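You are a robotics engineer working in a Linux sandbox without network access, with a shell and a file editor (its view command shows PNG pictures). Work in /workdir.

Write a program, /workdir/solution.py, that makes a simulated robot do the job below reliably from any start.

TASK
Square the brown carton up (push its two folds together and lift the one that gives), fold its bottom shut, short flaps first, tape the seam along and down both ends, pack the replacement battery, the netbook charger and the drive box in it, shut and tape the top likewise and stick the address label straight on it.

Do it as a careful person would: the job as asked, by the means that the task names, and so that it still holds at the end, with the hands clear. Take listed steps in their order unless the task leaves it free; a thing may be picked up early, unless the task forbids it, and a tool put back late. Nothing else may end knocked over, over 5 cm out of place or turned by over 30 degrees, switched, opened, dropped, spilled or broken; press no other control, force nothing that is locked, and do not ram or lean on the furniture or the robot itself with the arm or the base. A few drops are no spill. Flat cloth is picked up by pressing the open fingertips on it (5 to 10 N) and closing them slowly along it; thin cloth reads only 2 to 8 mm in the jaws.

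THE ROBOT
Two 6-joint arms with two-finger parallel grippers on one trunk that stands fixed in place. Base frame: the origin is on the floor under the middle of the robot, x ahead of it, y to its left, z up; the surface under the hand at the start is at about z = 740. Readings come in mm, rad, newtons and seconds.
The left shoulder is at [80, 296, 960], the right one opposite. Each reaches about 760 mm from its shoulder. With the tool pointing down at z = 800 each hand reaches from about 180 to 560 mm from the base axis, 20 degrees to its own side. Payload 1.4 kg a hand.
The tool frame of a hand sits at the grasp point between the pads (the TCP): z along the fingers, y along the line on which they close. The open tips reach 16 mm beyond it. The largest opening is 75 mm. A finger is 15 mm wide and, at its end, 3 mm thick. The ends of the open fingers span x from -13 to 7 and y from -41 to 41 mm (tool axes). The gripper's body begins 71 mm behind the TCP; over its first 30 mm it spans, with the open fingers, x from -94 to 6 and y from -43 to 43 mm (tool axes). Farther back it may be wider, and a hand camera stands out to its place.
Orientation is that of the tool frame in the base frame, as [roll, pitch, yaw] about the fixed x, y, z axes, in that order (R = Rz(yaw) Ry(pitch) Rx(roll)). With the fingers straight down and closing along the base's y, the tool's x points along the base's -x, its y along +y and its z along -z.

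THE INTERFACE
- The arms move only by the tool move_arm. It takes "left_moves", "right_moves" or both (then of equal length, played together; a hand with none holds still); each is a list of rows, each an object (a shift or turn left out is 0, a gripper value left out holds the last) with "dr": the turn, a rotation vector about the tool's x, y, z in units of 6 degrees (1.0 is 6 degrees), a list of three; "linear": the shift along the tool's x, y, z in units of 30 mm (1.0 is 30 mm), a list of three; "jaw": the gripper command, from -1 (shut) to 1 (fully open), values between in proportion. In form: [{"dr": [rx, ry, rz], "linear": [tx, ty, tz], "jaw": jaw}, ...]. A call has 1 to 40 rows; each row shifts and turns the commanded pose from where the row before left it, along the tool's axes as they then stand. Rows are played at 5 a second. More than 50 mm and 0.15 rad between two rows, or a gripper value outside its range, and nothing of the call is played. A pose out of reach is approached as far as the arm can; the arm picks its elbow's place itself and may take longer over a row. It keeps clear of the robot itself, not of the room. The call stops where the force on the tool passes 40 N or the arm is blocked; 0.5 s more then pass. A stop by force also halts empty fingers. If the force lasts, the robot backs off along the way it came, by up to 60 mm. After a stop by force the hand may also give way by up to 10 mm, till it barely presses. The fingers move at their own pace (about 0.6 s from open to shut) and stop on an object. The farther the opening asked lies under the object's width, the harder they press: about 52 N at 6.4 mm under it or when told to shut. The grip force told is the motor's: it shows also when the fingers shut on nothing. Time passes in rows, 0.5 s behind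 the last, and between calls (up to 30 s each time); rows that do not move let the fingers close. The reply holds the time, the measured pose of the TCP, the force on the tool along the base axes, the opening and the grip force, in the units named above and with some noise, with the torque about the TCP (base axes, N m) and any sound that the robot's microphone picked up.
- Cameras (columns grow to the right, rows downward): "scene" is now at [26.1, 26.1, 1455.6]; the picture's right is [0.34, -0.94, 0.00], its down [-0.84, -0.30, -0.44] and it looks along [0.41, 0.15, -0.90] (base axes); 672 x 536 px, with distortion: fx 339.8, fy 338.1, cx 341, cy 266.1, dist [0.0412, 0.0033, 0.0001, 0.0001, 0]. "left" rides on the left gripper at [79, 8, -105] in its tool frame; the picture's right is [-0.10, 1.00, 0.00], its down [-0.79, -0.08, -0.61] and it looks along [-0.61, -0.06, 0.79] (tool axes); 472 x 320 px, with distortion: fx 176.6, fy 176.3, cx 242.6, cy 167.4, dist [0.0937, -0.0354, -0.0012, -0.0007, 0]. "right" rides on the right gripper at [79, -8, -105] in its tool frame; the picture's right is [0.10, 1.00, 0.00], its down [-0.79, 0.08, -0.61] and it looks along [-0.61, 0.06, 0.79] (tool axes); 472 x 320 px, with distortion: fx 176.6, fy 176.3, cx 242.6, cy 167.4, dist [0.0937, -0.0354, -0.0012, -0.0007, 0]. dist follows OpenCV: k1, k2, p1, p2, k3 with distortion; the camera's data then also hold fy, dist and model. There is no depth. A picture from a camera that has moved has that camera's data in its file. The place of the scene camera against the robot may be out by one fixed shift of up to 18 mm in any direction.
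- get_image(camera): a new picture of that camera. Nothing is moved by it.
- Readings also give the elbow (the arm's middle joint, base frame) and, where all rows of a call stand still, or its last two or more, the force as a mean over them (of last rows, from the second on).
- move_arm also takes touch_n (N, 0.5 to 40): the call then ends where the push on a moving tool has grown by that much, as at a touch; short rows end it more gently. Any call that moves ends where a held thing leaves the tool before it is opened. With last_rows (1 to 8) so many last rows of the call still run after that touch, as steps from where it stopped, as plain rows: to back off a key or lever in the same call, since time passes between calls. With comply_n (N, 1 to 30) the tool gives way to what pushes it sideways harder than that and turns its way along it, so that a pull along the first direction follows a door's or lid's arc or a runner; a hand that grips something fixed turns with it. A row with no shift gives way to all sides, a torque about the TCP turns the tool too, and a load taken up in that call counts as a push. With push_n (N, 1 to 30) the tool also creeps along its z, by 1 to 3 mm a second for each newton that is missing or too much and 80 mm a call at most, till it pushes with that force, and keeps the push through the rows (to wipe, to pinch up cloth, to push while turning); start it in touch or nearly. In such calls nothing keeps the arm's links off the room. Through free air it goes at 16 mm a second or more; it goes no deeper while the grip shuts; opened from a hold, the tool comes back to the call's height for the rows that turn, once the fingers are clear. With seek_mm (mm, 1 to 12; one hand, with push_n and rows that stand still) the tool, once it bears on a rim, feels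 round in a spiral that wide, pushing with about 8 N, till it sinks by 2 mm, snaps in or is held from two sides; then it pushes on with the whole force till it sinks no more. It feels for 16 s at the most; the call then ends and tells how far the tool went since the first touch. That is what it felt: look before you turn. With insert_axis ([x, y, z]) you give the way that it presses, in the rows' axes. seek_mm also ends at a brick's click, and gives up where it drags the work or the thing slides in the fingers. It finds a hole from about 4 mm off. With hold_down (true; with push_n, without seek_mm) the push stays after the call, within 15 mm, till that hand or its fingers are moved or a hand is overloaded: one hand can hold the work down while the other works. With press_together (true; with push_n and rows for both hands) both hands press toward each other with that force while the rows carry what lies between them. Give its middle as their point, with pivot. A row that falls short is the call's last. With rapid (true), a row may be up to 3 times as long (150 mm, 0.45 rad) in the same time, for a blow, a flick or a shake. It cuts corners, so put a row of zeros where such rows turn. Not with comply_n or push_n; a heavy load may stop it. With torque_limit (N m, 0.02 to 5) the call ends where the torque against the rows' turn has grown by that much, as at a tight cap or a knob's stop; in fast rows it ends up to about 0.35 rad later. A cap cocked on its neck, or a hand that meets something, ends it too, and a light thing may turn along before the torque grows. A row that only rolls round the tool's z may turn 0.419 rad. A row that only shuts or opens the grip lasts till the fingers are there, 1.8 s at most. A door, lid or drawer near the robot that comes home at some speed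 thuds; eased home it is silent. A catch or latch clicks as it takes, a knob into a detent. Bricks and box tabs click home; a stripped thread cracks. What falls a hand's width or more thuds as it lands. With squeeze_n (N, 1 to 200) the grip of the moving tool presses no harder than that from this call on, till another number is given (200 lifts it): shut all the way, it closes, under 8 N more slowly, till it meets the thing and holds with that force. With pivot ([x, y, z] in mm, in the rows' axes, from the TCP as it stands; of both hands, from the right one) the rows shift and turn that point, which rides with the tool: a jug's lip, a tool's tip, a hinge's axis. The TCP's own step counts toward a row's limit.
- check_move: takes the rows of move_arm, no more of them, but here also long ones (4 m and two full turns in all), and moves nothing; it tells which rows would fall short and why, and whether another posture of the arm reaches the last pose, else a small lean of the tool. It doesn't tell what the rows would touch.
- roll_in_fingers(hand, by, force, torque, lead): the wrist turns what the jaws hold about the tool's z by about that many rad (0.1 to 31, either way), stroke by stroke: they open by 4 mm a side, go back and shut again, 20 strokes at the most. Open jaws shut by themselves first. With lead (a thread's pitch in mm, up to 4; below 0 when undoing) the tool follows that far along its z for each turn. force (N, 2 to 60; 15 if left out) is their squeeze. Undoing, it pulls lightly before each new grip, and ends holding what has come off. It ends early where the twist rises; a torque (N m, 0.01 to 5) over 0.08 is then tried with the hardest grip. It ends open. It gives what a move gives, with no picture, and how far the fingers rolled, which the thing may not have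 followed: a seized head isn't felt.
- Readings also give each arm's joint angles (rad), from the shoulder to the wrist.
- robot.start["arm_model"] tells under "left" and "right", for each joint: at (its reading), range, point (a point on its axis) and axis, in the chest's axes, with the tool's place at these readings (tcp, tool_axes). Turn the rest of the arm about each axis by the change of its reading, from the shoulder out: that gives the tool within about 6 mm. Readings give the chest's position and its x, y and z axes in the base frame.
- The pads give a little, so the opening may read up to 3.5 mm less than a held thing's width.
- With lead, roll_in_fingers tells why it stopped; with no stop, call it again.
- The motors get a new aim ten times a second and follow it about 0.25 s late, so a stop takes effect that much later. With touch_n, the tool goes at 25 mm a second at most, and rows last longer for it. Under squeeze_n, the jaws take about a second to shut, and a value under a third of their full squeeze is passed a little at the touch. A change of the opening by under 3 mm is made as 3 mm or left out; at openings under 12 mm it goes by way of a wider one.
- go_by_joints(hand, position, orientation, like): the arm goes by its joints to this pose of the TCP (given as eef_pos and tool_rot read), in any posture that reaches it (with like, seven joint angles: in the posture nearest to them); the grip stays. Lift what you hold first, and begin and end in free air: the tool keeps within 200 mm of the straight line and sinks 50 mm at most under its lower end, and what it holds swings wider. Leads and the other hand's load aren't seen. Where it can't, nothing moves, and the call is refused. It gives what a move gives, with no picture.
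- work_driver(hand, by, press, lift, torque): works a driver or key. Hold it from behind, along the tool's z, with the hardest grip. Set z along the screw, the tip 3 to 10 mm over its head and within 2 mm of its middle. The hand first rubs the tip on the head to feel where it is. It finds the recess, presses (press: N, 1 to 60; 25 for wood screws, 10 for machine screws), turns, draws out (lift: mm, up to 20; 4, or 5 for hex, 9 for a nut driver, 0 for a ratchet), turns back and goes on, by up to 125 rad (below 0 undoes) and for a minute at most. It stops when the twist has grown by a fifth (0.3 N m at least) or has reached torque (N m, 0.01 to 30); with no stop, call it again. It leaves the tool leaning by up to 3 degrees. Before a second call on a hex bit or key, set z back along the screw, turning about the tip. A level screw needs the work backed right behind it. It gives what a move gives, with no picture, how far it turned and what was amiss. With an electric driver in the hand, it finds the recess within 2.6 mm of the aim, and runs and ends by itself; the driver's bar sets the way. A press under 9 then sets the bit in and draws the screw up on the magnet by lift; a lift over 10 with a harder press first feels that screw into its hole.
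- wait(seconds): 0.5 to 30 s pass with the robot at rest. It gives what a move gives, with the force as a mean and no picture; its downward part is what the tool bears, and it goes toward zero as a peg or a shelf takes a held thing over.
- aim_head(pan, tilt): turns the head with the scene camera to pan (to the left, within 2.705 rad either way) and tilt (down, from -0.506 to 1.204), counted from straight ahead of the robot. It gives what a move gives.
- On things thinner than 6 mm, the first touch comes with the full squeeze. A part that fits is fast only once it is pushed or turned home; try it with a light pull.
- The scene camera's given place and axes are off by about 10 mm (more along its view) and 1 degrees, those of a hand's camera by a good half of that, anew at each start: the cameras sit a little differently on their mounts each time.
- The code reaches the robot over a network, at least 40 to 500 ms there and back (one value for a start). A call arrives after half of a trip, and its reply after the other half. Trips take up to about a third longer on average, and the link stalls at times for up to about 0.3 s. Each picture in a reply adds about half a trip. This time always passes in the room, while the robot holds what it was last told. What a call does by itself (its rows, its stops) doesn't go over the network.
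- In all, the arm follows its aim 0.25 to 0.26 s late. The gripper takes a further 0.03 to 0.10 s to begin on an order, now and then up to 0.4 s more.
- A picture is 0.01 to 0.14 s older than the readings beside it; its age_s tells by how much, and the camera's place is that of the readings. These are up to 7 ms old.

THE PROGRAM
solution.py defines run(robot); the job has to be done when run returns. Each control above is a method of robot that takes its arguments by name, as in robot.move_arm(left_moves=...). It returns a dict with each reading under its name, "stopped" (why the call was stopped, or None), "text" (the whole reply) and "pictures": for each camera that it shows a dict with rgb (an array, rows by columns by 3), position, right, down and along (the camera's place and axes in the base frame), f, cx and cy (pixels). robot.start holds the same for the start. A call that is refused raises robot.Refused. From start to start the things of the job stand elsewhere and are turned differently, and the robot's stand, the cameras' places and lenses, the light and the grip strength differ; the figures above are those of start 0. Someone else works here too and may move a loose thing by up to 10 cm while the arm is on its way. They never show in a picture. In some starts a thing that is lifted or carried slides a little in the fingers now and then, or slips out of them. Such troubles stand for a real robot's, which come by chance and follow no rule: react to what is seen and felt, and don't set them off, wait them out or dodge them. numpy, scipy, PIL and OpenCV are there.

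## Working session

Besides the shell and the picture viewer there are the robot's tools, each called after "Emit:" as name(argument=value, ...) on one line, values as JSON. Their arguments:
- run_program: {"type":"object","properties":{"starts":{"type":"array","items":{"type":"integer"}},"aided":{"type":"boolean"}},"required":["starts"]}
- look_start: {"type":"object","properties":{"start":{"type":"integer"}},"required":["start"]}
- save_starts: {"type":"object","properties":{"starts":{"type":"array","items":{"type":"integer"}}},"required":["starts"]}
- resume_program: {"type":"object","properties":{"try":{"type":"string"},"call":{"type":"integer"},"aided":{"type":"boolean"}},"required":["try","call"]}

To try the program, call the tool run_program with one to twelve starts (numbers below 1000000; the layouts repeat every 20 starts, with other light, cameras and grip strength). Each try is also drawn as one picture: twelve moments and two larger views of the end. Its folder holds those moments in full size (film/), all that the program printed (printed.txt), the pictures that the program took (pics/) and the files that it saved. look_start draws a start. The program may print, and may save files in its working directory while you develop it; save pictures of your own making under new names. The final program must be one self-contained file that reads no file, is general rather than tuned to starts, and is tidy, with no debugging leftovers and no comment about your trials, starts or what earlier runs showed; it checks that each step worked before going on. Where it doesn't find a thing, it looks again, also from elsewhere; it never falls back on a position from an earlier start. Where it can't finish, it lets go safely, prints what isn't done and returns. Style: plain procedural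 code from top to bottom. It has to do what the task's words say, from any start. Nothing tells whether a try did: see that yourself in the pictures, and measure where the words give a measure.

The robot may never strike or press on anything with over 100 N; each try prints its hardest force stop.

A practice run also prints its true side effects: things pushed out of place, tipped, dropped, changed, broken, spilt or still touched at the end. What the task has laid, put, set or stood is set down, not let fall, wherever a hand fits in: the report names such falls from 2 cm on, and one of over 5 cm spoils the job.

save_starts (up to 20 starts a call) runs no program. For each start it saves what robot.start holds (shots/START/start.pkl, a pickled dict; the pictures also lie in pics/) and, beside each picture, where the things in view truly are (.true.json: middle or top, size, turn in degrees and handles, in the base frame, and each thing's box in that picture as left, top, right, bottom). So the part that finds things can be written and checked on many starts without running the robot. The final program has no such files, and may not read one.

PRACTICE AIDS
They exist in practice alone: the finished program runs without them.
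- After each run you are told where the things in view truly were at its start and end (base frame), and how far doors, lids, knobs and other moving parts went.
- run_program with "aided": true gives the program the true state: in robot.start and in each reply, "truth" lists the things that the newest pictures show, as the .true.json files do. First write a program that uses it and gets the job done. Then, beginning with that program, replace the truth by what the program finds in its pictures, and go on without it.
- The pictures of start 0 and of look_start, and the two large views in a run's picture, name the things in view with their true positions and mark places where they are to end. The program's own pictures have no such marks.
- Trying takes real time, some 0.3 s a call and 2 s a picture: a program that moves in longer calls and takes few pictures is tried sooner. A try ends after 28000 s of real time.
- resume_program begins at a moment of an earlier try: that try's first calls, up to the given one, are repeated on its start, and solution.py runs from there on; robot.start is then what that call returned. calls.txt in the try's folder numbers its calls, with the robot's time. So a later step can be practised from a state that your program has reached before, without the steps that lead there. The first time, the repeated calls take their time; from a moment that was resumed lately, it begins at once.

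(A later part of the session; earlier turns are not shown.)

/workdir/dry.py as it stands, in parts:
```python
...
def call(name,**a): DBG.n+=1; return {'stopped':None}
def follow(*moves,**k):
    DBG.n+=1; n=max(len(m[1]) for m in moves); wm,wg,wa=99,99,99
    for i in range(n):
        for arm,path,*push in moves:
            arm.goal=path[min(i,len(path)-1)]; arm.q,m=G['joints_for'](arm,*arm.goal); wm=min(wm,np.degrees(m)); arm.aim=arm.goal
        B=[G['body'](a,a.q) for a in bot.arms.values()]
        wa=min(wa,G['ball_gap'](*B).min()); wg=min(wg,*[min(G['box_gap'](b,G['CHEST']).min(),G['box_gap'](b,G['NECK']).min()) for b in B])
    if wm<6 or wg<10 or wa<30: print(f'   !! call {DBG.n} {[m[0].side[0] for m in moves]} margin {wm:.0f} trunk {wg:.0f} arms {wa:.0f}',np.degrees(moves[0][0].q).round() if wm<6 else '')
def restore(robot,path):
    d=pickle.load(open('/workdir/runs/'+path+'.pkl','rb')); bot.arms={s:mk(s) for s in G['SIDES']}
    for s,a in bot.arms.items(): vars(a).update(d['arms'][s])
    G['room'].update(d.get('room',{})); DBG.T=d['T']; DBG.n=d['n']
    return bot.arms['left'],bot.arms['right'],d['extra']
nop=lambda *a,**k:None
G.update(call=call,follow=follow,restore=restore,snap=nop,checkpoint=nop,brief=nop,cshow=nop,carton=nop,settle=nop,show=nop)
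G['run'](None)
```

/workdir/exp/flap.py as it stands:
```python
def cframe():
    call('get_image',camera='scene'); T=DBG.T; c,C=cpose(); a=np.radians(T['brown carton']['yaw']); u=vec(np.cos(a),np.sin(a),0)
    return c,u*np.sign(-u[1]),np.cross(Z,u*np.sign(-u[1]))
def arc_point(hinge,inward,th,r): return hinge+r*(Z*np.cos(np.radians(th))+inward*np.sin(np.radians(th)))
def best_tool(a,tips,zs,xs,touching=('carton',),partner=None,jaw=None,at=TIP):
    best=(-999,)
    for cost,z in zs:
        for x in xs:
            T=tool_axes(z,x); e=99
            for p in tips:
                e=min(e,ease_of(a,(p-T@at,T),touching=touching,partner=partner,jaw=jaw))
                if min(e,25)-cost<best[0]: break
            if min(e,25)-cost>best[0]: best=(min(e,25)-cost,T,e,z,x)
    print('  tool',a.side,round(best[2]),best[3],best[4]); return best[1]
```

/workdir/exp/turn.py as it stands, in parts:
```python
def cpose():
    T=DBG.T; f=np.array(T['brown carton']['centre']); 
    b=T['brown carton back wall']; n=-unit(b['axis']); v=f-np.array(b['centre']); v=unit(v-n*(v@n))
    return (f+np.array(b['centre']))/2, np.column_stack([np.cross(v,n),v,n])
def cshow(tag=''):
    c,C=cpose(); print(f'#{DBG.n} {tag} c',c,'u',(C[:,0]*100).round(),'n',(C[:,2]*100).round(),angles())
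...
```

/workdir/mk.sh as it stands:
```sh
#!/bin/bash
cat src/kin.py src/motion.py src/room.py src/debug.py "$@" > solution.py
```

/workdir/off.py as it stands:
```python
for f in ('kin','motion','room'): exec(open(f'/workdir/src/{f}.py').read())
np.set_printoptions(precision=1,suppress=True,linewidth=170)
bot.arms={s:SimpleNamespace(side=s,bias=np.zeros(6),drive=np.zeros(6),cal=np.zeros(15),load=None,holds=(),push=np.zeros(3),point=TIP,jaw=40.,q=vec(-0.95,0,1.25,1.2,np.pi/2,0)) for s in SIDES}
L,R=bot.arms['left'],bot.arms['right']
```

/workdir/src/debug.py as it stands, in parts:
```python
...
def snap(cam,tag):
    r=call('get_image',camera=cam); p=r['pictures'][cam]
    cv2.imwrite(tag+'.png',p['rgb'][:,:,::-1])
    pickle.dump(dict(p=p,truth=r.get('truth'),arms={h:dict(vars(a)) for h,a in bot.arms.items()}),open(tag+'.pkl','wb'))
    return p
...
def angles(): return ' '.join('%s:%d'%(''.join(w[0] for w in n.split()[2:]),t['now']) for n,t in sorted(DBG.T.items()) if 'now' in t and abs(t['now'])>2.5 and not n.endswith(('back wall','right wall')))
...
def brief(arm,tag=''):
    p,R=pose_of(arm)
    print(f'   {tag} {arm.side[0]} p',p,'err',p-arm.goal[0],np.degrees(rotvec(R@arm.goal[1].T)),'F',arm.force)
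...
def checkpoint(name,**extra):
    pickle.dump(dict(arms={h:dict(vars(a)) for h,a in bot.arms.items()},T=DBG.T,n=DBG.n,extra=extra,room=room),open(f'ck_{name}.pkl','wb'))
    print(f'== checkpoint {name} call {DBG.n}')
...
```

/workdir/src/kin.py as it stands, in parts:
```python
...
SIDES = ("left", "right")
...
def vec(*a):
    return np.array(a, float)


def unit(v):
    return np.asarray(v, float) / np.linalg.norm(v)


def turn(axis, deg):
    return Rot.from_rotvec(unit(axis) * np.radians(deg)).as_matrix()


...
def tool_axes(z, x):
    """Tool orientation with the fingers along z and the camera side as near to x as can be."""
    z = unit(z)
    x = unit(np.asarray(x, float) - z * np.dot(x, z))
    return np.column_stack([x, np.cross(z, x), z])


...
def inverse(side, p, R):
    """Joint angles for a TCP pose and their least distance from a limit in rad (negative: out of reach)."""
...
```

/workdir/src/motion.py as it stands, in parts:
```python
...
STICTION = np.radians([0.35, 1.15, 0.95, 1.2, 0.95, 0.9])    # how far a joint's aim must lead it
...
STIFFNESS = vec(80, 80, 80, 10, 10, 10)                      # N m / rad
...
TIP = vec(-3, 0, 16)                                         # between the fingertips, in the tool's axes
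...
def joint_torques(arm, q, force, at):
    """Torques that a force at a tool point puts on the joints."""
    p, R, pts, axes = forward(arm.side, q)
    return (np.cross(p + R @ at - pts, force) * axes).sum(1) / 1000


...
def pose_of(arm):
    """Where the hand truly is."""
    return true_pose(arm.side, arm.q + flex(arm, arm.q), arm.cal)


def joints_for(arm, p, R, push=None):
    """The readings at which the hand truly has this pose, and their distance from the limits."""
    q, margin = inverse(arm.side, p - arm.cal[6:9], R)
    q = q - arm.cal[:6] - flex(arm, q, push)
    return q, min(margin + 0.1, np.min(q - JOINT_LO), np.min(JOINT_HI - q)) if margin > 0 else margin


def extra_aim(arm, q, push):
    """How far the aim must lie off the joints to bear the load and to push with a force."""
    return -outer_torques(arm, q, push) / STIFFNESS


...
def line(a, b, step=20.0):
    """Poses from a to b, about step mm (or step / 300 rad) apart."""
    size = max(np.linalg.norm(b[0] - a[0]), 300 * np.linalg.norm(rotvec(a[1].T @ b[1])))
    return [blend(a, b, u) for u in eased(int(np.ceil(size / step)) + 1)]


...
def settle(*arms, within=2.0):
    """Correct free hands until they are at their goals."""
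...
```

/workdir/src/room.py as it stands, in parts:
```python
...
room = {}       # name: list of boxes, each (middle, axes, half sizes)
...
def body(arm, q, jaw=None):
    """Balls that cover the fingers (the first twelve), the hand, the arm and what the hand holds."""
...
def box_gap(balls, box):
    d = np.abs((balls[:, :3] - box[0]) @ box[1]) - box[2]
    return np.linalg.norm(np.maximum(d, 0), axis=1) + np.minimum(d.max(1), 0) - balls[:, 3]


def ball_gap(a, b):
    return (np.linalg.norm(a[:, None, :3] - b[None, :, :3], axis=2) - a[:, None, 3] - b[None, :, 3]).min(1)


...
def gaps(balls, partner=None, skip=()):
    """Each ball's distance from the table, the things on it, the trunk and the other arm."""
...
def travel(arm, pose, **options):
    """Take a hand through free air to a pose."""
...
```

Emit:
resume_program(try="031_start3", call=55, aided=true)

```text
start 3: the program ran to its end; ended at 403 s after 30 calls; force stops 0; side effects: none; picture: runs/035_start3/film.png
truly, at the start (base frame, mm): brown carton middle [420.0, -30.0, 742.0], turned -90.0 degrees; replacement battery middle [490.0, 289.0, 749.0], turned -27.0 degrees; brown carton inside top [380.0, -30.0, 813.0], turned -90.0 degrees; netbook charger middle [488.0, 151.0, 754.0], turned -9.0 degrees; drive box middle [614.0, 28.0, 751.0], turned 123.0 degrees; address label middle [650.0, -190.0, 815.0], turned -90.0 degrees; brown carton back bottom flap middle [339.0, -170.0, 751.0], turned to 0.0 degrees (shut 90.0, open 0.0); brown carton front bottom flap middle [339.0, -30.0, 742.0], turned to 0.0 degrees (shut 90.0, open 0.0); brown carton back wall middle [420.0, -170.0, 751.0], turned to 178.0 degrees (shut 90.0, open 0.0); brown carton left bottom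 flap middle [343.0, 10.0, 748.0], turned to 0.0 degrees (shut 90.0, open 0.0); brown carton left wall middle [420.0, 10.0, 748.0], turned to 2.0 degrees (shut 90.0, open 0.0); brown carton back top flap middle [501.0, -170.0, 751.0], turned to 0.0 degrees (shut 90.0, open 0.0); brown carton front top flap middle [501.0, -30.0, 742.0], turned to 0.0 degrees (shut 90.0, open 0.0); brown carton left top flap middle [497.0, 10.0, 748.0], turned to 0.0 degrees (shut 90.0, open 0.0); red tape gun middle [464.0, -406.0, 769.0], turned 10.0 degrees; label feeder middle [676.0, -190.0, 777.0], turned -90.0 degrees
truly, at the end (base frame, mm): brown carton middle [349.0, -37.0, 856.0], turned -92.0 degrees; replacement battery middle [490.0, 289.0, 749.0], turned -27.0 degrees; brown carton inside top [420.0, -39.0, 896.0], turned -92.0 degrees; netbook charger middle [488.0, 151.0, 754.0], turned -9.0 degrees; drive box middle [614.0, 28.0, 751.0], turned 123.0 degrees; address label middle [650.0, -190.0, 815.0], turned -90.0 degrees; brown carton right bottom flap middle [420.0, -119.0, 902.0], turned to 83.5 degrees (shut 90.0, open 0.0); brown carton left bottom flap middle [421.0, 34.0, 901.0], turned to 85.0 degrees (shut 90.0, open 0.0); brown carton right wall middle [417.0, -154.0, 856.0], turned to 87.3 degrees (shut 90.0, open 0.0); brown carton left wall middle [424.0, 69.0, 856.0], turned to 87.3 degrees (shut 90.0, open 0.0); brown carton front bottom flap middle [348.0, -37.0, 938.0], turned to -1.4 degrees (shut 90.0, open 0.0); brown carton back bottom flap middle [493.0, -48.0, 938.0], turned to -1.4 degrees (shut 90.0, open 0.0); brown carton back wall middle [492.0, -48.0, 856.0], turned to 92.7 degrees (shut 90.0, open 0.0); brown carton right top flap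 middle [417.0, -154.0, 779.0], turned to 1.1 degrees (shut 90.0, open 0.0); brown carton left top flap middle [424.0, 69.0, 779.0], turned to 0.7 degrees (shut 90.0, open 0.0); brown carton front top flap middle [349.0, -37.0, 775.0], turned to -0.2 degrees (shut 90.0, open 0.0)
truly, parts that move: brown carton back bottom flap turns from 90 (shut) to 0 (open) degrees: 0 at the start, -1.6 to 1.3 on the way, -1.4 at the end; brown carton front bottom flap turns from 90 (shut) to 0 (open) degrees: 0 at the start, -1.5 to 0.3 on the way, -1.4 at the end; brown carton back wall turns from 90 (shut) to 0 (open) degrees: 178 at the start, 92.6 to 178 on the way, 92.7 at the end; brown carton left bottom flap turns from 90 (shut) to 0 (open) degrees: 0 at the start, -0.1 to 140.5 on the way, 85 at the end; brown carton left wall turns from 90 (shut) to 0 (open) degrees: 2 at the start, 2 to 87.4 on the way, 87.3 at the end; brown carton back top flap turns from 90 (shut) to 0 (open) degrees: 0 at the start, -0.3 to 1.6 on the way, 1.2 at the end; brown carton front top flap turns from 90 (shut) to 0 (open) degrees: 0 at the start, -0.2 to 0.3 on the way, -0.2 at the end; brown carton left top flap turns from 90 (shut) to 0 (open) degrees: 0 at the start, 0 to 0.7 on the way, 0.7 at the end
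[[34, 40, 26, 21], [32, 42, 26, 21]]
#63 at60 c [418.5 -41.5 856. ] u [  -9. -100.    0.] n [  -0.   -0. -100.] lbf:41 lw:85 rbf:41
#64 at100 c [420.5 -42.5 856. ] u [  -8. -100.    0.] n [  -0.   -0. -100.] lbf:81 lw:87 rbf:81
#65 at120 c [420.5 -42.5 856. ] u [  -8. -100.    0.] n [  -0.   -0. -100.] lbf:103 lw:87 rbf:103
#66 at148 c [420.5 -42.5 856. ] u [  -8. -100.    0.] n [  -0.   -0. -100.] lbf:126 lw:87 rbf:127
    l p [423.   30.8 884.7] err [  3.9 -16.5  17.3] [-3.8 -2.6 -1.5] F [ 4.4 -4.3  2.8]
    r p [ 425.5 -117.2  880.2] err [ 9.5 13.1 12.8] [ 3.5 -2.6  1.4] F [-1.7  2.   4.5]
#68   off c [419.5 -42.5 856. ] u [  -8. -100.    0.] n [  -0.   -0. -100.] lbf:74 lw:87 rbf:68
#69 at148 c [420.5 -43.  856. ] u [  -7. -100.    0.] n [  -0.   -0. -100.] lbf:131 lw:87 rbf:128
#71   off c [420.5 -42.5 856. ] u [  -8. -100.    0.] n [  -0.   -0. -100.] lbf:82 lw:87 rbf:80
#72 at148 c [420.5 -42.5 856. ] u [  -8. -100.    0.] n [  -0.   -0. -100.] lbf:130 lw:87 rbf:130
#75   off c [420.5 -42.5 856. ] u [  -8. -100.    0.] n [  -0.   -0. -100.] lbf:82 lw:87 rbf:82
#76 at148 c [420.5 -42.5 856. ] u [  -8. -100.    0.] n [  -0.   -0. -100.] lbf:133 lw:87 rbf:131
#81   off c [420.5 -42.5 856. ] u [  -8. -100.    0.] n [  -0.   -0. -100.] lbf:85 lw:87 rbf:83
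#82 20s c [420.5 -42.5 856. ] u [  -8. -100.    0.] n [  -0.   -0. -100.] lbf:85 lw:87 rbf:83
== checkpoint a call 85
```

```bash
cd /workdir
cat > exp/fold.py <<'E'
TOOLS=[tool_axes(turn(Z,az)@turn(Y,-tilt)@-Z,turn(Z,az)@turn(Y,-tilt)@turn(Z,roll)@X) for tilt in (0,15,30,45,60,72)
       for az in (range(0,360,30 if tilt<40 else 20) if tilt else (0,)) for roll in range(0,360,30)]
SHANK=np.r_[2:6,8:20]
def ranked(arm,spots,cost,jaw=0,at=TIP,keep=25,tools=TOOLS):
    """spots: (tip position, thin boxes that only the fingertips may touch)"""
    out=[]
    for T in tools:
        k=cost(T)
        if k>30: continue
        e=30; bodies=[]
        for p,boxes in spots:
            q,m=joints_for(arm,p-T@at,T); e=min(e,np.degrees(m)*1.5)
            if e<0: break
            b=body(arm,q,jaw); bodies.append(b); g=gaps(b); g[:12]=gaps(b[:12],skip=('carton',)); e=min(e,g.min())
            for box in boxes: e=min(e,10+3*box_gap(b[SHANK],box).min(),box_gap(b[20:],box).min())
            if e<0: break
        else: out.append((e-k,T,bodies,e))
    return sorted(out,key=lambda o:-o[0])[:keep]
def best_pair(A,B):
    best=(-999,)
    for a in A:
        for b in B:
            if a[0]+b[0]+min(a[0],b[0])>best[0]:
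                gap=min(ball_gap(p,q).min() for p,q in zip(a[2],b[2]))
                s=a[0]+b[0]+min(a[0],b[0])+3*min(gap-45,0)
                if s>best[0]: best=(s,a,b,gap)
    print('  pair',[(round(o[3]),round(o[0]),(o[1][:,2]*10).round(),(o[1][:,0]*10).round()) for o in best[1:3]],round(best[3]))
    return best[1][1],best[2][1]
def flap_axes(inw,th): return Z*np.cos(np.radians(th))+inw*np.sin(np.radians(th)),inw*np.cos(np.radians(th))-Z*np.sin(np.radians(th))
def flap_box(hinge,inw,th,half):
    a,n=flap_axes(inw,th); return hinge+a*35,np.column_stack([a,np.cross(n,a),n]),vec(35,half,1.5)
def fold_pair(L,R,c,out,zh,long,top,torque,hold,offs=0):
    """out: outward direction of the left hand's flap"""
    side=np.cross(Z,out); side=side*np.sign(side[1]) if long else side
    half,reach=(110,71.5) if long else (68,111.5)
    S=[(L,-out,c+out*reach+Z*zh,side*offs),(R,out,c-out*reach+Z*zh,-side*offs)]
    def tip_at(inw,hinge,off,th):
        a,n=flap_axes(inw,th); return hinge+off+a*np.interp(th,[0,90,135],[57,50,54])-n*4
    fixed=[] if long else [flap_box(c+s*side*71.5+Z*(zh+4),-s*side,0,110) for s in (1,-1)]
    C=np.column_stack([out,np.cross(Z,out),Z]); room['carton']=[(c+Z*(zh+740)/2,C,vec(reach,half+3,(zh-740)/2))]
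    lists=[]
    for a,inw,hinge,off in S:
        spots=[(tip_at(inw,hinge,off,th),fixed+[flap_box(h,i,max(th,0),half) for _,i,h,_ in S]) for th in (-20,0,45,90,min(top,135))[:5-long]]
        if not long: keep=room.pop('carton')
        lists.append(ranked(a,spots,lambda T:12*np.linalg.norm(T[:,2]-unit(inw*.6-Z))))
    Ts=best_pair(*lists)
    room['carton']=[(c+Z*(zh+72+740)/2,C,vec(reach,half+3,(zh+72-740)/2))]
    for (a,inw,hinge,off),T in zip(S,Ts):
        a.jaw=0; travel(a,(tip_at(inw,hinge,off,-25)-T@TIP,T))
    settle(L,R)
    def sweep(ths,f):
        return follow(*[(a,[(tip_at(inw,hinge,off,th)-T@TIP,T) for th in ths],flap_axes(inw,ths[-1])[1]*f*torque/0.05) for (a,inw,hinge,off),T in zip(S,Ts)],learn=False,rest=0)
    last=-25
    for th in list(range(0,top,25))+[top]:
        sweep(np.linspace(last,th,5)[1:],min(th/50,1)); last=th; cshow('at%d'%th)
    brief(L); brief(R); snap('scene','f%d'%long)
    call('wait',seconds=hold); cshow('held')
    sweep(np.linspace(top,top-60,7)[1:],0); sweep(np.linspace(top-60,top-75,3)[1:],0)
    follow(*[(a,line(a.goal,(a.goal[0]-inw*40-a.goal[1][:,2]*60,a.goal[1]))) for a,inw,_,_ in S],learn=False); cshow('off')
E
cat > exp/e31.py <<'E'
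def run(robot):
    L,R,_=restore(robot,'031_start3/ck_a'); c,u,w=cframe(); c[2]=0
    fold_pair(L,R,c,-u,898,False,148,0.28,15); checkpoint('a')
    c,u,w=cframe(); c[2]=0
    fold_pair(L,R,c,w,902,True,92,0.4,25,30); snap('scene','s1'); checkpoint('b')
E
./mk.sh exp/turn.py exp/flap.py exp/fold.py exp/e31.py && time python3 dry.py
```

```text
Traceback (most recent call last):
  File "/workdir/dry.py", line 22, in <module>
    G['run'](None)
    ~~~~~~~~^^^^^^
  File "<string>", line 637, in run
  File "<string>", line 619, in fold_pair
KeyError: 'carton'

real	0m1.150s
user	0m1.235s
sys	0m0.036s
```

```bash
cd /workdir && sed -i "s/keep=room.pop('carton')/room.pop('carton',0)/" exp/fold.py && ./mk.sh exp/turn.py exp/flap.py exp/fold.py exp/e31.py && time python3 dry.py
```

```text
  pair [(30, 30, array([-0., -5., -9.]), array([ 0.,  9., -5.])), (30, 30, array([ 0.,  5., -9.]), array([-0., -9., -5.]))] 53
  pair [(30, 18, array([ 1., -7., -7.]), array([-1.,  7., -7.])), (30, 27, array([ 7.,  0., -7.]), array([-6.,  5., -6.]))] 49
real	0m2.907s
user	0m3.078s
sys	0m0.032s
```

Emit:
resume_program(try="031_start3", call=55, aided=true)

```text
start 3: the program ran to its end; ended at 214 s after 37 calls; force stops 0; side effects: none; picture: runs/036_start3/film.png
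truly, at the start (base frame, mm): brown carton middle [420.0, -30.0, 742.0], turned -90.0 degrees; replacement battery middle [490.0, 289.0, 749.0], turned -27.0 degrees; brown carton inside top [380.0, -30.0, 813.0], turned -90.0 degrees; netbook charger middle [488.0, 151.0, 754.0], turned -9.0 degrees; drive box middle [614.0, 28.0, 751.0], turned 123.0 degrees; address label middle [650.0, -190.0, 815.0], turned -90.0 degrees; brown carton back bottom flap middle [339.0, -170.0, 751.0], turned to 0.0 degrees (shut 90.0, open 0.0); brown carton front bottom flap middle [339.0, -30.0, 742.0], turned to 0.0 degrees (shut 90.0, open 0.0); brown carton back wall middle [420.0, -170.0, 751.0], turned to 178.0 degrees (shut 90.0, open 0.0); brown carton left bottom flap middle [343.0, 10.0, 748.0], turned to 0.0 degrees (shut 90.0, open 0.0); brown carton left wall middle [420.0, 10.0, 748.0], turned to 2.0 degrees (shut 90.0, open 0.0); brown carton back top flap middle [501.0, -170.0, 751.0], turned to 0.0 degrees (shut 90.0, open 0.0); brown carton front top flap middle [501.0, -30.0, 742.0], turned to 0.0 degrees (shut 90.0, open 0.0); brown carton left top flap middle [497.0, 10.0, 748.0], turned to 0.0 degrees (shut 90.0, open 0.0); red tape gun middle [464.0, -406.0, 769.0], turned 10.0 degrees; label feeder middle [676.0, -190.0, 777.0], turned -90.0 degrees
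truly, at the end (base frame, mm): brown carton middle [307.0, -86.0, 856.0], turned -68.0 degrees; replacement battery middle [490.0, 289.0, 749.0], turned -27.0 degrees; netbook charger middle [488.0, 151.0, 754.0], turned -9.0 degrees; drive box middle [614.0, 28.0, 751.0], turned 123.0 degrees; address label middle [650.0, -190.0, 815.0], turned -90.0 degrees; brown carton front bottom flap middle [307.0, -86.0, 938.0], turned to 0.3 degrees (shut 90.0, open 0.0); brown carton back bottom flap middle [441.0, -38.0, 938.0], turned to 1.4 degrees (shut 90.0, open 0.0); brown carton left bottom flap middle [344.0, 8.0, 899.0], turned to 89.1 degrees (shut 90.0, open 0.0); brown carton back wall middle [442.0, -38.0, 856.0], turned to 92.8 degrees (shut 90.0, open 0.0); brown carton right bottom flap middle [405.0, -132.0, 898.0], turned to 90.2 degrees (shut 90.0, open 0.0); brown carton left wall middle [332.0, 41.0, 856.0], turned to 87.2 degrees (shut 90.0, open 0.0); brown carton front top flap middle [307.0, -86.0, 775.0], turned to 1.2 degrees (shut 90.0, open 0.0); brown carton right wall middle [417.0, -165.0, 856.0], turned to 87.2 degrees (shut 90.0, open 0.0); brown carton left top flap middle [332.0, 41.0, 779.0], turned to 0.7 degrees (shut 90.0, open 0.0); brown carton right top flap middle [416.0, -165.0, 779.0], turned to 1.1 degrees (shut 90.0, open 0.0); carton leaflet middle [809.0, 120.0, 873.0], turned -90.0 degrees
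truly, parts that move: brown carton back bottom flap turns from 90 (shut) to 0 (open) degrees: 0 at the start, -1.5 to 14.7 on the way, 1.4 at the end; brown carton front bottom flap turns from 90 (shut) to 0 (open) degrees: 0 at the start, -1.8 to 9.6 on the way, 0.3 at the end; brown carton back wall turns from 90 (shut) to 0 (open) degrees: 178 at the start, 92.7 to 178 on the way, 92.8 at the end; brown carton left bottom flap turns from 90 (shut) to 0 (open) degrees: 0 at the start, -0.1 to 148.9 on the way, 89.1 at the end; brown carton left wall turns from 90 (shut) to 0 (open) degrees: 2 at the start, 2 to 87.3 on the way, 87.2 at the end; brown carton back top flap turns from 90 (shut) to 0 (open) degrees: 0 at the start, -0.6 to 1.1 on the way, 0 at the end; brown carton front top flap turns from 90 (shut) to 0 (open) degrees: 0 at the start, -1.1 to 2.6 on the way, 1.2 at the end; brown carton left top flap turns from 90 (shut) to 0 (open) degrees: 0 at the start, 0 to 0.7 on the way, 0.7 at the end
  pair [(30, 30, array([-0., -5., -9.]), array([ 0.,  9., -5.])), (30, 30, array([ 0.,  5., -9.]), array([-0., -9., -5.]))] 53
#63 at0 c [418.5 -41.5 856. ] u [  -9. -100.    0.] n [  -0.   -0. -100.] lw:85
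#64 at25 c [419.5 -41.5 856. ] u [  -9. -100.    0.] n [  -0.   -0. -100.] lbf:15 lw:85 rbf:21
#65 at50 c [419.5 -41.5 856. ] u [  -9. -100.    0.] n [  -0.   -0. -100.] lbf:50 lw:85 rbf:47
#66 at75 c [419. -43. 856.] u [  -7. -100.    0.] n [  -0.   -0. -100.] lbf:74 lw:86 rbf:73
#67 at100 c [419. -43. 856.] u [  -7. -100.    0.] n [  -0.   -0. -100.] lbf:117 lw:87 rbf:103
#68 at125 c [419. -43. 856.] u [  -7. -100.    0.] n [  -0.   -0. -100.] lbf:147 lw:87 rbf:133
#69 at148 c [420.5 -43.  856. ] u [  -7. -100.    0.] n [  -0.   -0. -100.] lbf:148 lw:87 rbf:150
    l p [416.2  42.9 869.8] err [-2.7 -5.7  3.2] [-0.8 -0.3 -1.3] F [  4.5 -10.3   4.8]
    r p [ 416.9 -130.7  868.2] err [0.8 0.9 1.6] [-0.5  0.3 -0.3] F [3.8 5.6 9. ]
#71 held c [420.5 -43.  856. ] u [  -7. -100.    0.] n [  -0.   -0. -100.] lbf:148 lw:87 rbf:149
#74 off c [416.5 -39.5 856. ] u [-12. -99.   0.] n [  -0.   -0. -100.] lbf:89 lw:87 rbf:90
== checkpoint a call 74
  pair [(30, 18, array([ 1., -7., -7.]), array([-1.,  7., -7.])), (30, 27, array([ 7.,  0., -7.]), array([-6.,  5., -6.]))] 49
#82 at0 c [414.  -45.5 856. ] u [   1. -100.    0.] n [  -0.   -0. -100.] lbf:89 lw:87 rbf:90
#83 at25 c [429. -60. 856.] u [ 39. -92.   0.] n [  -0.   -0. -100.] bbf:8 fbf:8 lbf:89 lw:87 rbf:90
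#84 at50 c [429.5 -58.  856. ] u [ 61. -79.   0.] n [  -0.   -0. -100.] bbf:9 fbf:6 lbf:89 lw:87 rbf:90
#85 at75 c [427. -59. 856.] u [ 64. -77.   0.] n [  -0.   -0. -100.] bbf:12 fbf:5 lbf:89 lw:87 rbf:90
#86 at92 c [426. -59. 856.] u [ 64. -77.   0.] n [  -0.   -0. -100.] bbf:14 fbf:9 lbf:89 lw:87 rbf:90
    l p [456.   26.  905.4] err [18.6 23.8 -8. ] [ 3.7 -1.8  4.3] F [3.7 4.2 8.8]
    r p [348.9 -98.3 879.4] err [-31.2 -31.8 -34.3] [-8.1  8.2  0.5] F [-2.6 -2.5  7.2]
#88 held c [425.5 -60.  856. ] u [ 64. -77.   0.] n [  -0.   -0. -100.] bbf:14 fbf:9 ftf:2 lbf:89 lw:87 rbf:90
#91 off c [374.5 -62.  856. ] u [ 34. -94.   0.] n [  -0.   -0. -100.] lbf:89 lw:87 rbf:90
== checkpoint b call 92
```

```bash
cd /workdir && python3 - <<'E'
s=open('exp/fold.py').read()
s=s.replace("gap=min(ball_gap(p,q).min() for p,q in zip(a[2],b[2]))","gap=min((ball_gap(p,q)+12*(np.arange(len(p))<12)).min() for p,q in zip(a[2],b[2]))")
s=s.replace("np.interp(th,[0,90,135],[57,50,54])","np.interp(th,[0,90,135],[58,46 if long else 50,54])")
open('exp/fold.py','w').write(s)
E
cat > exp/e32.py <<'E'
def run(robot):
    L,R,_=restore(robot,'036_start3/ck_a')
    c,u,w=cframe(); c[2]=0
    fold_pair(L,R,c,w,902,True,92,0.4,25,0); snap('scene','s1'); checkpoint('b')
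E
./mk.sh exp/turn.py exp/flap.py exp/fold.py exp/e32.py && time python3 dry.py
```

```text
  pair [(27, 15, array([ 1., -7., -7.]), array([-1.,  7., -7.])), (30, 27, array([ 7.,  0., -7.]), array([ 4., -9.,  4.]))] 36
real	0m1.972s
user	0m1.864s
sys	0m0.121s
```

Emit:
resume_program(try="036_start3", call=74, aided=true)

```text
start 3: the program ran to its end; ended at 213 s after 17 calls; force stops 0; side effects: none; picture: runs/037_start3/film.png
truly, at the start (base frame, mm): brown carton middle [420.0, -30.0, 742.0], turned -90.0 degrees; replacement battery middle [490.0, 289.0, 749.0], turned -27.0 degrees; brown carton inside top [380.0, -30.0, 813.0], turned -90.0 degrees; netbook charger middle [488.0, 151.0, 754.0], turned -9.0 degrees; drive box middle [614.0, 28.0, 751.0], turned 123.0 degrees; address label middle [650.0, -190.0, 815.0], turned -90.0 degrees; brown carton back bottom flap middle [339.0, -170.0, 751.0], turned to 0.0 degrees (shut 90.0, open 0.0); brown carton front bottom flap middle [339.0, -30.0, 742.0], turned to 0.0 degrees (shut 90.0, open 0.0); brown carton back wall middle [420.0, -170.0, 751.0], turned to 178.0 degrees (shut 90.0, open 0.0); brown carton left bottom flap middle [343.0, 10.0, 748.0], turned to 0.0 degrees (shut 90.0, open 0.0); brown carton left wall middle [420.0, 10.0, 748.0], turned to 2.0 degrees (shut 90.0, open 0.0); brown carton back top flap middle [501.0, -170.0, 751.0], turned to 0.0 degrees (shut 90.0, open 0.0); brown carton front top flap middle [501.0, -30.0, 742.0], turned to 0.0 degrees (shut 90.0, open 0.0); brown carton left top flap middle [497.0, 10.0, 748.0], turned to 0.0 degrees (shut 90.0, open 0.0); red tape gun middle [464.0, -406.0, 769.0], turned 10.0 degrees; label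 feeder middle [676.0, -190.0, 777.0], turned -90.0 degrees
truly, at the end (base frame, mm): brown carton middle [322.0, -65.0, 856.0], turned -72.0 degrees; replacement battery middle [490.0, 289.0, 749.0], turned -27.0 degrees; brown carton inside top [390.0, -43.0, 896.0], turned -72.0 degrees; netbook charger middle [488.0, 151.0, 754.0], turned -9.0 degrees; drive box middle [614.0, 28.0, 751.0], turned 123.0 degrees; address label middle [650.0, -190.0, 815.0], turned -90.0 degrees; brown carton back bottom flap middle [449.0, -30.0, 936.0], turned to 19.5 degrees (shut 90.0, open 0.0); brown carton front bottom flap middle [349.0, -56.0, 924.0], turned to 53.2 degrees (shut 90.0, open 0.0); brown carton back wall middle [460.0, -26.0, 856.0], turned to 92.3 degrees (shut 90.0, open 0.0); brown carton left bottom flap middle [367.0, 27.0, 899.0], turned to 89.3 degrees (shut 90.0, open 0.0); brown carton right bottom flap middle [415.0, -118.0, 898.0], turned to 90.4 degrees (shut 90.0, open 0.0); brown carton left wall middle [357.0, 61.0, 856.0], turned to 87.7 degrees (shut 90.0, open 0.0); brown carton right wall middle [425.0, -152.0, 856.0], turned to 87.7 degrees (shut 90.0, open 0.0); brown carton back top flap middle [460.0, -26.0, 775.0], turned to -0.5 degrees (shut 90.0, open 0.0); brown carton front top flap middle [323.0, -64.0, 775.0], turned to 1.5 degrees (shut 90.0, open 0.0); brown carton left top flap middle [357.0, 61.0, 779.0], turned to 0.7 degrees (shut 90.0, open 0.0)
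truly, parts that move: brown carton back bottom flap turns from 90 (shut) to 0 (open) degrees: 0 at the start, -1.5 to 36.9 on the way, 19.5 at the end; brown carton front bottom flap turns from 90 (shut) to 0 (open) degrees: 0 at the start, -1.8 to 90.3 on the way, 53.2 at the end; brown carton back wall turns from 90 (shut) to 0 (open) degrees: 178 at the start, 92.3 to 178 on the way, 92.3 at the end; brown carton left bottom flap turns from 90 (shut) to 0 (open) degrees: 0 at the start, -0.1 to 148.9 on the way, 89.3 at the end; brown carton left wall turns from 90 (shut) to 0 (open) degrees: 2 at the start, 2 to 87.7 on the way, 87.7 at the end; brown carton back top flap turns from 90 (shut) to 0 (open) degrees: 0 at the start, -3.8 to 1.1 on the way, -0.5 at the end; brown carton front top flap turns from 90 (shut) to 0 (open) degrees: 0 at the start, -1.1 to 7.4 on the way, 1.5 at the end; brown carton left top flap turns from 90 (shut) to 0 (open) degrees: 0 at the start, 0 to 0.7 on the way, 0.7 at the end
  pair [(27, 15, array([ 1., -7., -7.]), array([-1.,  7., -7.])), (30, 27, array([ 7.,  0., -7.]), array([ 4., -9.,  4.]))] 36
#81 at0 c [414.  -43.5 856. ] u [  -1. -100.    0.] n [  -0.   -0. -100.] lbf:89 lw:87 rbf:90
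#82 at25 c [422.5 -43.  856. ] u [ 11. -99.   0.] n [  -0.   -0. -100.] bbf:22 fbf:15 lbf:89 lw:87 rbf:90
#83 at50 c [420.5 -43.5 856. ] u [ 10. -99.   0.] n [  -0.   -0. -100.] bbf:29 fbf:45 lbf:89 lw:87 rbf:90
#84 at75 c [413.5 -44.  856. ] u [ 11. -99.   0.] n [  -0.   -0. -100.] bbf:33 btf:-3 fbf:82 ftf:7 lbf:89 lw:87 rbf:90
#85 at92 c [413.5 -44.  856. ] u [ 11. -99.   0.] n [  -0.   -0. -100.] bbf:36 btf:-3 fbf:90 ftf:7 lbf:90 lw:87 rbf:90
    l p [474.6 -24.9 928.4] err [35.5  3.1 14.9] [-0.9 -8.2  2.7] F [ 5.   1.8 11.1]
    r p [378.  -40.2 916.6] err [-3.3  0.2 -0.1] [0.3 0.7 0.3] F [-3.4  0.6 12.1]
#87 held c [414. -44. 856.] u [ 11. -99.   0.] n [  -0.   -0. -100.] bbf:36 btf:-3 fbf:90 ftf:6 lbf:90 lw:87 rbf:90
#90 off c [391.  -45.5 856. ] u [ 27. -96.   0.] n [  -0.   -0. -100.] bbf:19 fbf:53 lbf:89 lw:87 rbf:90
== checkpoint b call 91
```

```bash
cd /workdir
cat >> src/motion.py <<'E'


def felt(arm):
    """The force with which the hand pushes at its working point, from how far its joints lag their aims."""
    lead = inverse(arm.side, *arm.aim)[0] - arm.q - arm.bias - extra_aim(arm, arm.q, np.zeros(3))
    lead = lead - arm.drive * STICTION
    per_newton = np.column_stack([joint_torques(arm, arm.q, e, arm.point) for e in np.eye(3)]) / STIFFNESS[:, None]
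    return np.linalg.lstsq(per_newton, lead, rcond=None)[0]
E
python3 - <<'E'
s=open('exp/fold.py').read()
a=s.index("    last=-25"); b=s.index("    brief(L); brief(R); snap")
s=s[:a]+'''    sweep(np.linspace(-25,0,5)[1:],0); last=0
    for th in list(range(10,top-4,10))+[top,top]:
        moves=[]
        for (a,inw,hinge,off),T in zip(S,Ts):
            n0,n1=flap_axes(inw,last)[1],flap_axes(inw,th)[1]; f=felt(a); model=[torque/0.05*min(t/45,1) for t in (last,th)]
            f=turn(np.cross(Z,inw),th-last)@(0.75*f+0.25*n0*model[0])+n1*(model[1]-model[0]); f=f*min(1,14/np.linalg.norm(f))
            moves.append((a,[(tip_at(inw,hinge,off,t)-T@TIP,T) for t in np.linspace(last,th,4)[1:]],f))
        follow(*moves,learn=False); last=th
        if th%20==0 or th==top: cshow('at%d'%th); print('     ',*[x for a in (L,R) for x in (felt(a),pose_of(a)[0]-a.goal[0])])
'''+s[b:]
s=s.replace("    brief(L); brief(R); snap('scene','f%d'%long)\n","")
open('exp/fold.py','w').write(s)
E
sed -i "s/G.update(call/G.update(felt=lambda a:a.push+1e-3,call/" dry.py
./mk.sh exp/turn.py exp/flap.py exp/fold.py exp/e32.py && time python3 dry.py
```

```text
  pair [(27, 15, array([ 1., -7., -7.]), array([-1.,  7., -7.])), (30, 27, array([ 7.,  0., -7.]), array([ 4., -9.,  4.]))] 36
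      [0. 0. 0.] [ 0.1 -0.   0. ] [0. 0. 0.] [-0.  -0.1  0. ]
      [0. 0. 0.] [ 0.1 -0.   0. ] [0. 0. 0.] [-0.  -0.1 -0. ]
      [0. 0. 0.] [ 0.1 -0.   0. ] [0. 0. 0.] [-0.  -0.1 -0. ]
      [0. 0. 0.] [ 0.1 -0.   0. ] [0. 0. 0.] [-0.  -0.1 -0. ]
      [0. 0. 0.] [ 0.1 -0.   0. ] [0. 0. 0.] [-0.  -0.1 -0. ]
      [0. 0. 0.] [ 0.1 -0.   0. ] [0. 0. 0.] [-0.  -0.1 -0. ]
real	0m2.403s
user	0m2.230s
sys	0m0.136s
```

Emit:
resume_program(try="036_start3", call=74, aided=true)

```text
start 3: the program ran to its end; ended at 222 s after 23 calls; force stops 0; side effects: none; picture: runs/038_start3/film.png
truly, at the start (base frame, mm): brown carton middle [420.0, -30.0, 742.0], turned -90.0 degrees; replacement battery middle [490.0, 289.0, 749.0], turned -27.0 degrees; brown carton inside top [380.0, -30.0, 813.0], turned -90.0 degrees; netbook charger middle [488.0, 151.0, 754.0], turned -9.0 degrees; drive box middle [614.0, 28.0, 751.0], turned 123.0 degrees; address label middle [650.0, -190.0, 815.0], turned -90.0 degrees; brown carton back bottom flap middle [339.0, -170.0, 751.0], turned to 0.0 degrees (shut 90.0, open 0.0); brown carton front bottom flap middle [339.0, -30.0, 742.0], turned to 0.0 degrees (shut 90.0, open 0.0); brown carton back wall middle [420.0, -170.0, 751.0], turned to 178.0 degrees (shut 90.0, open 0.0); brown carton left bottom flap middle [343.0, 10.0, 748.0], turned to 0.0 degrees (shut 90.0, open 0.0); brown carton left wall middle [420.0, 10.0, 748.0], turned to 2.0 degrees (shut 90.0, open 0.0); brown carton back top flap middle [501.0, -170.0, 751.0], turned to 0.0 degrees (shut 90.0, open 0.0); brown carton front top flap middle [501.0, -30.0, 742.0], turned to 0.0 degrees (shut 90.0, open 0.0); brown carton left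 top flap middle [497.0, 10.0, 748.0], turned to 0.0 degrees (shut 90.0, open 0.0); red tape gun middle [464.0, -406.0, 769.0], turned 10.0 degrees; label feeder middle [676.0, -190.0, 777.0], turned -90.0 degrees
truly, at the end (base frame, mm): brown carton middle [263.0, -90.0, 856.0], turned -75.0 degrees; replacement battery middle [490.0, 289.0, 749.0], turned -27.0 degrees; brown carton inside top [333.0, -71.0, 896.0], turned -75.0 degrees; netbook charger middle [488.0, 151.0, 754.0], turned -9.0 degrees; drive box middle [614.0, 28.0, 751.0], turned 123.0 degrees; address label middle [650.0, -190.0, 815.0], turned -90.0 degrees; brown carton front bottom flap middle [291.0, -82.0, 923.0], turned to 53.2 degrees (shut 90.0, open 0.0); brown carton back bottom flap middle [412.0, -43.0, 936.0], turned to -20.7 degrees (shut 90.0, open 0.0); brown carton left bottom flap middle [313.0, 6.0, 899.0], turned to 89.4 degrees (shut 90.0, open 0.0); brown carton right bottom flap middle [350.0, -142.0, 898.0], turned to 90.4 degrees (shut 90.0, open 0.0); brown carton left wall middle [303.0, 40.0, 856.0], turned to 92.5 degrees (shut 90.0, open 0.0); brown carton back wall middle [400.0, -46.0, 856.0], turned to 87.5 degrees (shut 90.0, open 0.0); brown carton right wall middle [361.0, -176.0, 856.0], turned to 92.5 degrees (shut 90.0, open 0.0); brown carton front top flap middle [263.0, -90.0, 775.0], turned to -0.3 degrees (shut 90.0, open 0.0); brown carton left top flap middle [303.0, 40.0, 779.0], turned to 0.7 degrees (shut 90.0, open 0.0); brown carton back top flap middle [401.0, -46.0, 775.0], turned to -0.6 degrees (shut 90.0, open 0.0)
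truly, parts that move: brown carton back bottom flap turns from 90 (shut) to 0 (open) degrees: 0 at the start, -44.7 to 22 on the way, -20.7 at the end; brown carton front bottom flap turns from 90 (shut) to 0 (open) degrees: 0 at the start, -1.5 to 90.3 on the way, 53.2 at the end; brown carton back wall turns from 90 (shut) to 0 (open) degrees: 178 at the start, 87.4 to 178 on the way, 87.5 at the end; brown carton left bottom flap turns from 90 (shut) to 0 (open) degrees: 0 at the start, 0 to 90 on the way, 89.4 at the end; brown carton left wall turns from 90 (shut) to 0 (open) degrees: 2 at the start, 2 to 92.6 on the way, 92.5 at the end; brown carton back top flap turns from 90 (shut) to 0 (open) degrees: 0 at the start, -13.7 to 1.1 on the way, -0.6 at the end; brown carton front top flap turns from 90 (shut) to 0 (open) degrees: 0 at the start, -1.9 to 9.7 on the way, -0.3 at the end; brown carton left top flap turns from 90 (shut) to 0 (open) degrees: 0 at the start, 0 to 0.7 on the way, 0.7 at the end
  pair [(27, 15, array([ 1., -7., -7.]), array([-1.,  7., -7.])), (30, 27, array([ 7.,  0., -7.]), array([ 4., -9.,  4.]))] 36
#84 at20 c [415.5 -44.  856. ] u [ 25. -97.   0.] n [  -0.   -0. -100.] bbf:15 fbf:17 lbf:89 lw:88 rbf:90
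      [-6.6  1.3  1.7] [ 7.8 11.6 -8.1] [ 6.9  0.7 -2.2] [-4.2 -7.6 -1.1]
#86 at40 c [403.5 -46.  856. ] u [ 25. -97.   0.] n [  -0.   -0. -100.] bbf:19 fbf:52 ftf:5 lbf:89 lw:91 rbf:90
      [-9.3 -0.5 -4.2] [8.8 7.4 1.1] [ 5.   0.6 -3.2] [-1.8 -5.9 -7.7]
#88 at60 c [341. -61. 856.] u [ 32. -95.   0.] n [  -0.   -0. -100.] bbf:10 btf:-5 fbf:62 lbf:89 lw:92 rbf:90
      [-4.1 -0.6 -7. ] [-30.9   1.2 -12.9] [ 1.5 -0.7 -2.8] [-0.  -1.2 -5.6]
#90 at80 c [345.5 -59.5 856. ] u [ 31. -95.   0.] n [  -0.   -0. -100.] bbf:12 fbf:69 lbf:89 lw:92 rbf:90
      [  4.6  -4.7 -13. ] [-20.7   3.7   3.9] [-0.2 -2.1 -5. ] [0.4 2.4 3.1]
#91 at92 c [344.  -59.5 856. ] u [ 31. -95.   0.] n [  -0.   -0. -100.] bbf:-18 btf:-2 fbf:85 lbf:89 lw:92 rbf:90
      [  5.7  -8.4 -15.4] [20.3 13.6 17.1] [-3.4 -2.7 -3.7] [ 0.4  1.7 -4. ]
#92 at92 c [332.  -64.5 855.5] u [ 31. -95.  -0.] n [  -1.   -0. -100.] bbf:-39 btf:-13 fbf:90 ftf:7 lbf:89 lw:92 rbf:90
      [  1.   -7.2 -12. ] [32.3 15.7  5.3] [ 0.  -2.6 -4.1] [-8.5 -1.1 -8.8]
#93 held c [330.  -66.5 855.5] u [ 30. -95.  -0.] n [  -1.   -0. -100.] bbf:-44 btf:-13 fbf:90 ftf:9 lbf:90 lw:91 rbf:90
#96 off c [331.5 -68.  856. ] u [ 31. -95.   0.] n [  -0.   -0. -100.] bbf:-20 fbf:53 lbf:89 lw:92 rbf:90
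== checkpoint b call 97
```

```bash
cd /workdir
cat >> exp/fold.py <<'E'
def flap_tip(hinge,inw,th,r=50):
    a,n=flap_axes(inw,th); return hinge+a*r-n*4
def fold_long(L,R,c,out,zh):
    half,reach=110,71.5
    S={'left':(L,-out,c+out*reach+Z*zh),'right':(R,out,c-out*reach+Z*zh)}
    C=np.column_stack([out,np.cross(Z,out),Z]); room['carton']=[(c+Z*(zh+740)/2,C,vec(reach,half+3,(zh-740)/2))]
    lists=[]
    for k,(a,inw,hinge) in S.items():
        up=[flap_box(h,i,0,half) for _,i,h in S.values()]; opp=up[k=='left']
        fold=[(flap_tip(hinge,inw,th),[opp,flap_box(hinge,inw,max(th,0),half)]) for th in (0,45,90)]
        anvil=[(hinge-inw*4-Z*12,up)]*3
        lists.append(ranked(a,fold+anvil if k=='left' else anvil+fold,lambda T:14*np.linalg.norm(T[:,2]-unit(inw-Z*.8))))
    Ts=dict(zip(SIDES,best_pair(*lists)))
    room['carton']=[(c+Z*(zh+72+740)/2,C,vec(reach,half+3,(zh+72-740)/2))]
    def at(a,p): return p-Ts[a.side]@TIP,Ts[a.side]
    for a,inw,hinge in S.values():
        a.jaw=0; travel(a,at(a,hinge-inw*30+Z*40))
    for ka,kb in (SIDES,SIDES[::-1]):
        (a,inw,hinge),(b,_,hb)=S[ka],S[kb]; back=at(b,hb+inw*4-Z*12)
        follow((a,line(a.goal,at(a,hinge-inw*25+Z*50),10)),(b,line(b.goal,at(b,hb+inw*25-Z*12),10))); settle(L,R)
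        follow((a,line(a.goal,at(a,flap_tip(hinge,inw,0)),6)),(b,line(b.goal,back,6))); last=0
        for th in (5,10,15,20,25,30,37,45,55,65,75,85,92,92):
            n0,n1=flap_axes(inw,last)[1],flap_axes(inw,th)[1]; model=[np.interp(t,[0,18,30,90],[0,8,7,7]) for t in (last,th)]
            f=turn(np.cross(Z,inw),th-last)@(0.75*felt(a)+0.25*n0*model[0])+n1*(model[1]-model[0]); f=f*min(1,14/np.linalg.norm(f))
            follow((a,[at(a,flap_tip(hinge,inw,t)) for t in np.linspace(last,th,3)[1:]],f),(b,[back]*2,-inw*(f@inw)),learn=False); last=th
            cc,CC=cpose(); print(th,angles(),(cc-c)[:2].round(),(CC[:2,0]*100).round(),felt(a),(pose_of(a)[0]-a.goal[0]).round(),felt(b),(pose_of(b)[0]-b.goal[0]).round())
        call('wait',seconds=20)
        follow((a,[at(a,flap_tip(hinge,inw,t)) for t in np.linspace(85,25,7)],0*Z),(b,[back]*7,0*Z),learn=False)
        follow((a,line(a.goal,at(a,hinge-inw*25+Z*45),10)),(b,line(b.goal,at(b,hb+inw*25-Z*12),10)),learn=False); cshow('off')
    follow(*[(a,line(a.goal,(a.goal[0]-inw*20+Z*30-a.goal[1][:,2]*50,a.goal[1]))) for a,inw,_ in S.values()])
E
cat > exp/e32.py <<'E'
def run(robot):
    L,R,_=restore(robot,'036_start3/ck_a')
    c,u,w=cframe(); c[2]=0
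    fold_long(L,R,c,w,902); snap('scene','s1'); checkpoint('b')
E
./mk.sh exp/turn.py exp/flap.py exp/fold.py exp/e32.py && time python3 dry.py | grep -v lbf
```

```text
Traceback (most recent call last):
  File "/workdir/dry.py", line 22, in <module>
    G['run'](None)
    ~~~~~~~~^^^^^^
  File "<string>", line 681, in run
  File "<string>", line 660, in fold_long
  File "<string>", line 610, in best_pair
IndexError: tuple index out of range

real	0m1.634s
user	0m1.555s
sys	0m0.096s
```

```bash
cd /workdir && cat > scan7.py <<'E'
exec(open('off.py').read()); exec(open('exp/fold.py').read())
import sys
def test(c,out,zh,half,reach):
    S={'left':(L,-out,c+out*reach+Z*zh),'right':(R,out,c-out*reach+Z*zh)}
    C=np.column_stack([out,np.cross(Z,out),Z]); room['carton']=[(c+Z*(zh+740)/2,C,vec(reach,half+3,(zh-740)/2))]
    res=[]
    for k,(a,inw,hinge) in S.items():
        up=[flap_box(h,i,0,half) for _,i,h in S.values()]; opp=up[k=='left']
        fold=[(flap_tip(hinge,inw,th),[opp,flap_box(hinge,inw,max(th,0),half)]) for th in (0,90)]
        r=ranked(a,[(hinge-inw*20-Z*12,up),(hinge-inw*4-Z*12,up)]+fold,lambda T:14*np.linalg.norm(T[:,2]-unit(inw-Z*.8)))
        res.append(round(r[0][3]) if r else -1)
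    return min(res)
for zh in (902,831):
  for xc in (300,360,420):
    for yc in (-80,60):
        print(zh,xc,yc,{az:test(vec(xc,yc,0),turn(Z,az)@X,zh,110,71.5) for az in (15,30,45,60,90,120,135,150)})
E
time python3 scan7.py
```

```text
902 300 -80 {15: 21, 30: 21, 45: 27, 60: 29, 90: 30, 120: 30, 135: 30, 150: 25}
902 300 60 {15: 22, 30: 25, 45: 30, 60: 30, 90: 30, 120: 29, 135: 27, 150: 22}
902 360 -80 {15: 30, 30: 30, 45: 30, 60: 30, 90: 30, 120: 27, 135: 30, 150: 28}
902 360 60 {15: 27, 30: 28, 45: 29, 60: 30, 90: 30, 120: 30, 135: 30, 150: 30}
902 420 -80 {15: 10, 30: 23, 45: 30, 60: 30, 90: 30, 120: 30, 135: 30, 150: 24}
902 420 60 {15: 5, 30: 24, 45: 30, 60: 30, 90: 30, 120: 30, 135: 30, 150: 23}
831 300 -80 {15: -1, 30: 5, 45: 17, 60: 27, 90: 30, 120: 28, 135: 17, 150: -1}
831 300 60 {15: -1, 30: -1, 45: 17, 60: 29, 90: 30, 120: 30, 135: 17, 150: 5}
831 360 -80 {15: 16, 30: 20, 45: 28, 60: 29, 90: 30, 120: 30, 135: 30, 150: 25}
831 360 60 {15: 16, 30: 25, 45: 30, 60: 30, 90: 30, 120: 29, 135: 25, 150: 22}
831 420 -80 {15: 16, 30: 25, 45: 30, 60: 30, 90: 30, 120: 30, 135: 29, 150: 28}
831 420 60 {15: 24, 30: 28, 45: 30, 60: 30, 90: 30, 120: 30, 135: 30, 150: 28}
real	1m5.448s
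user	1m4.821s
sys	0m0.082s
```

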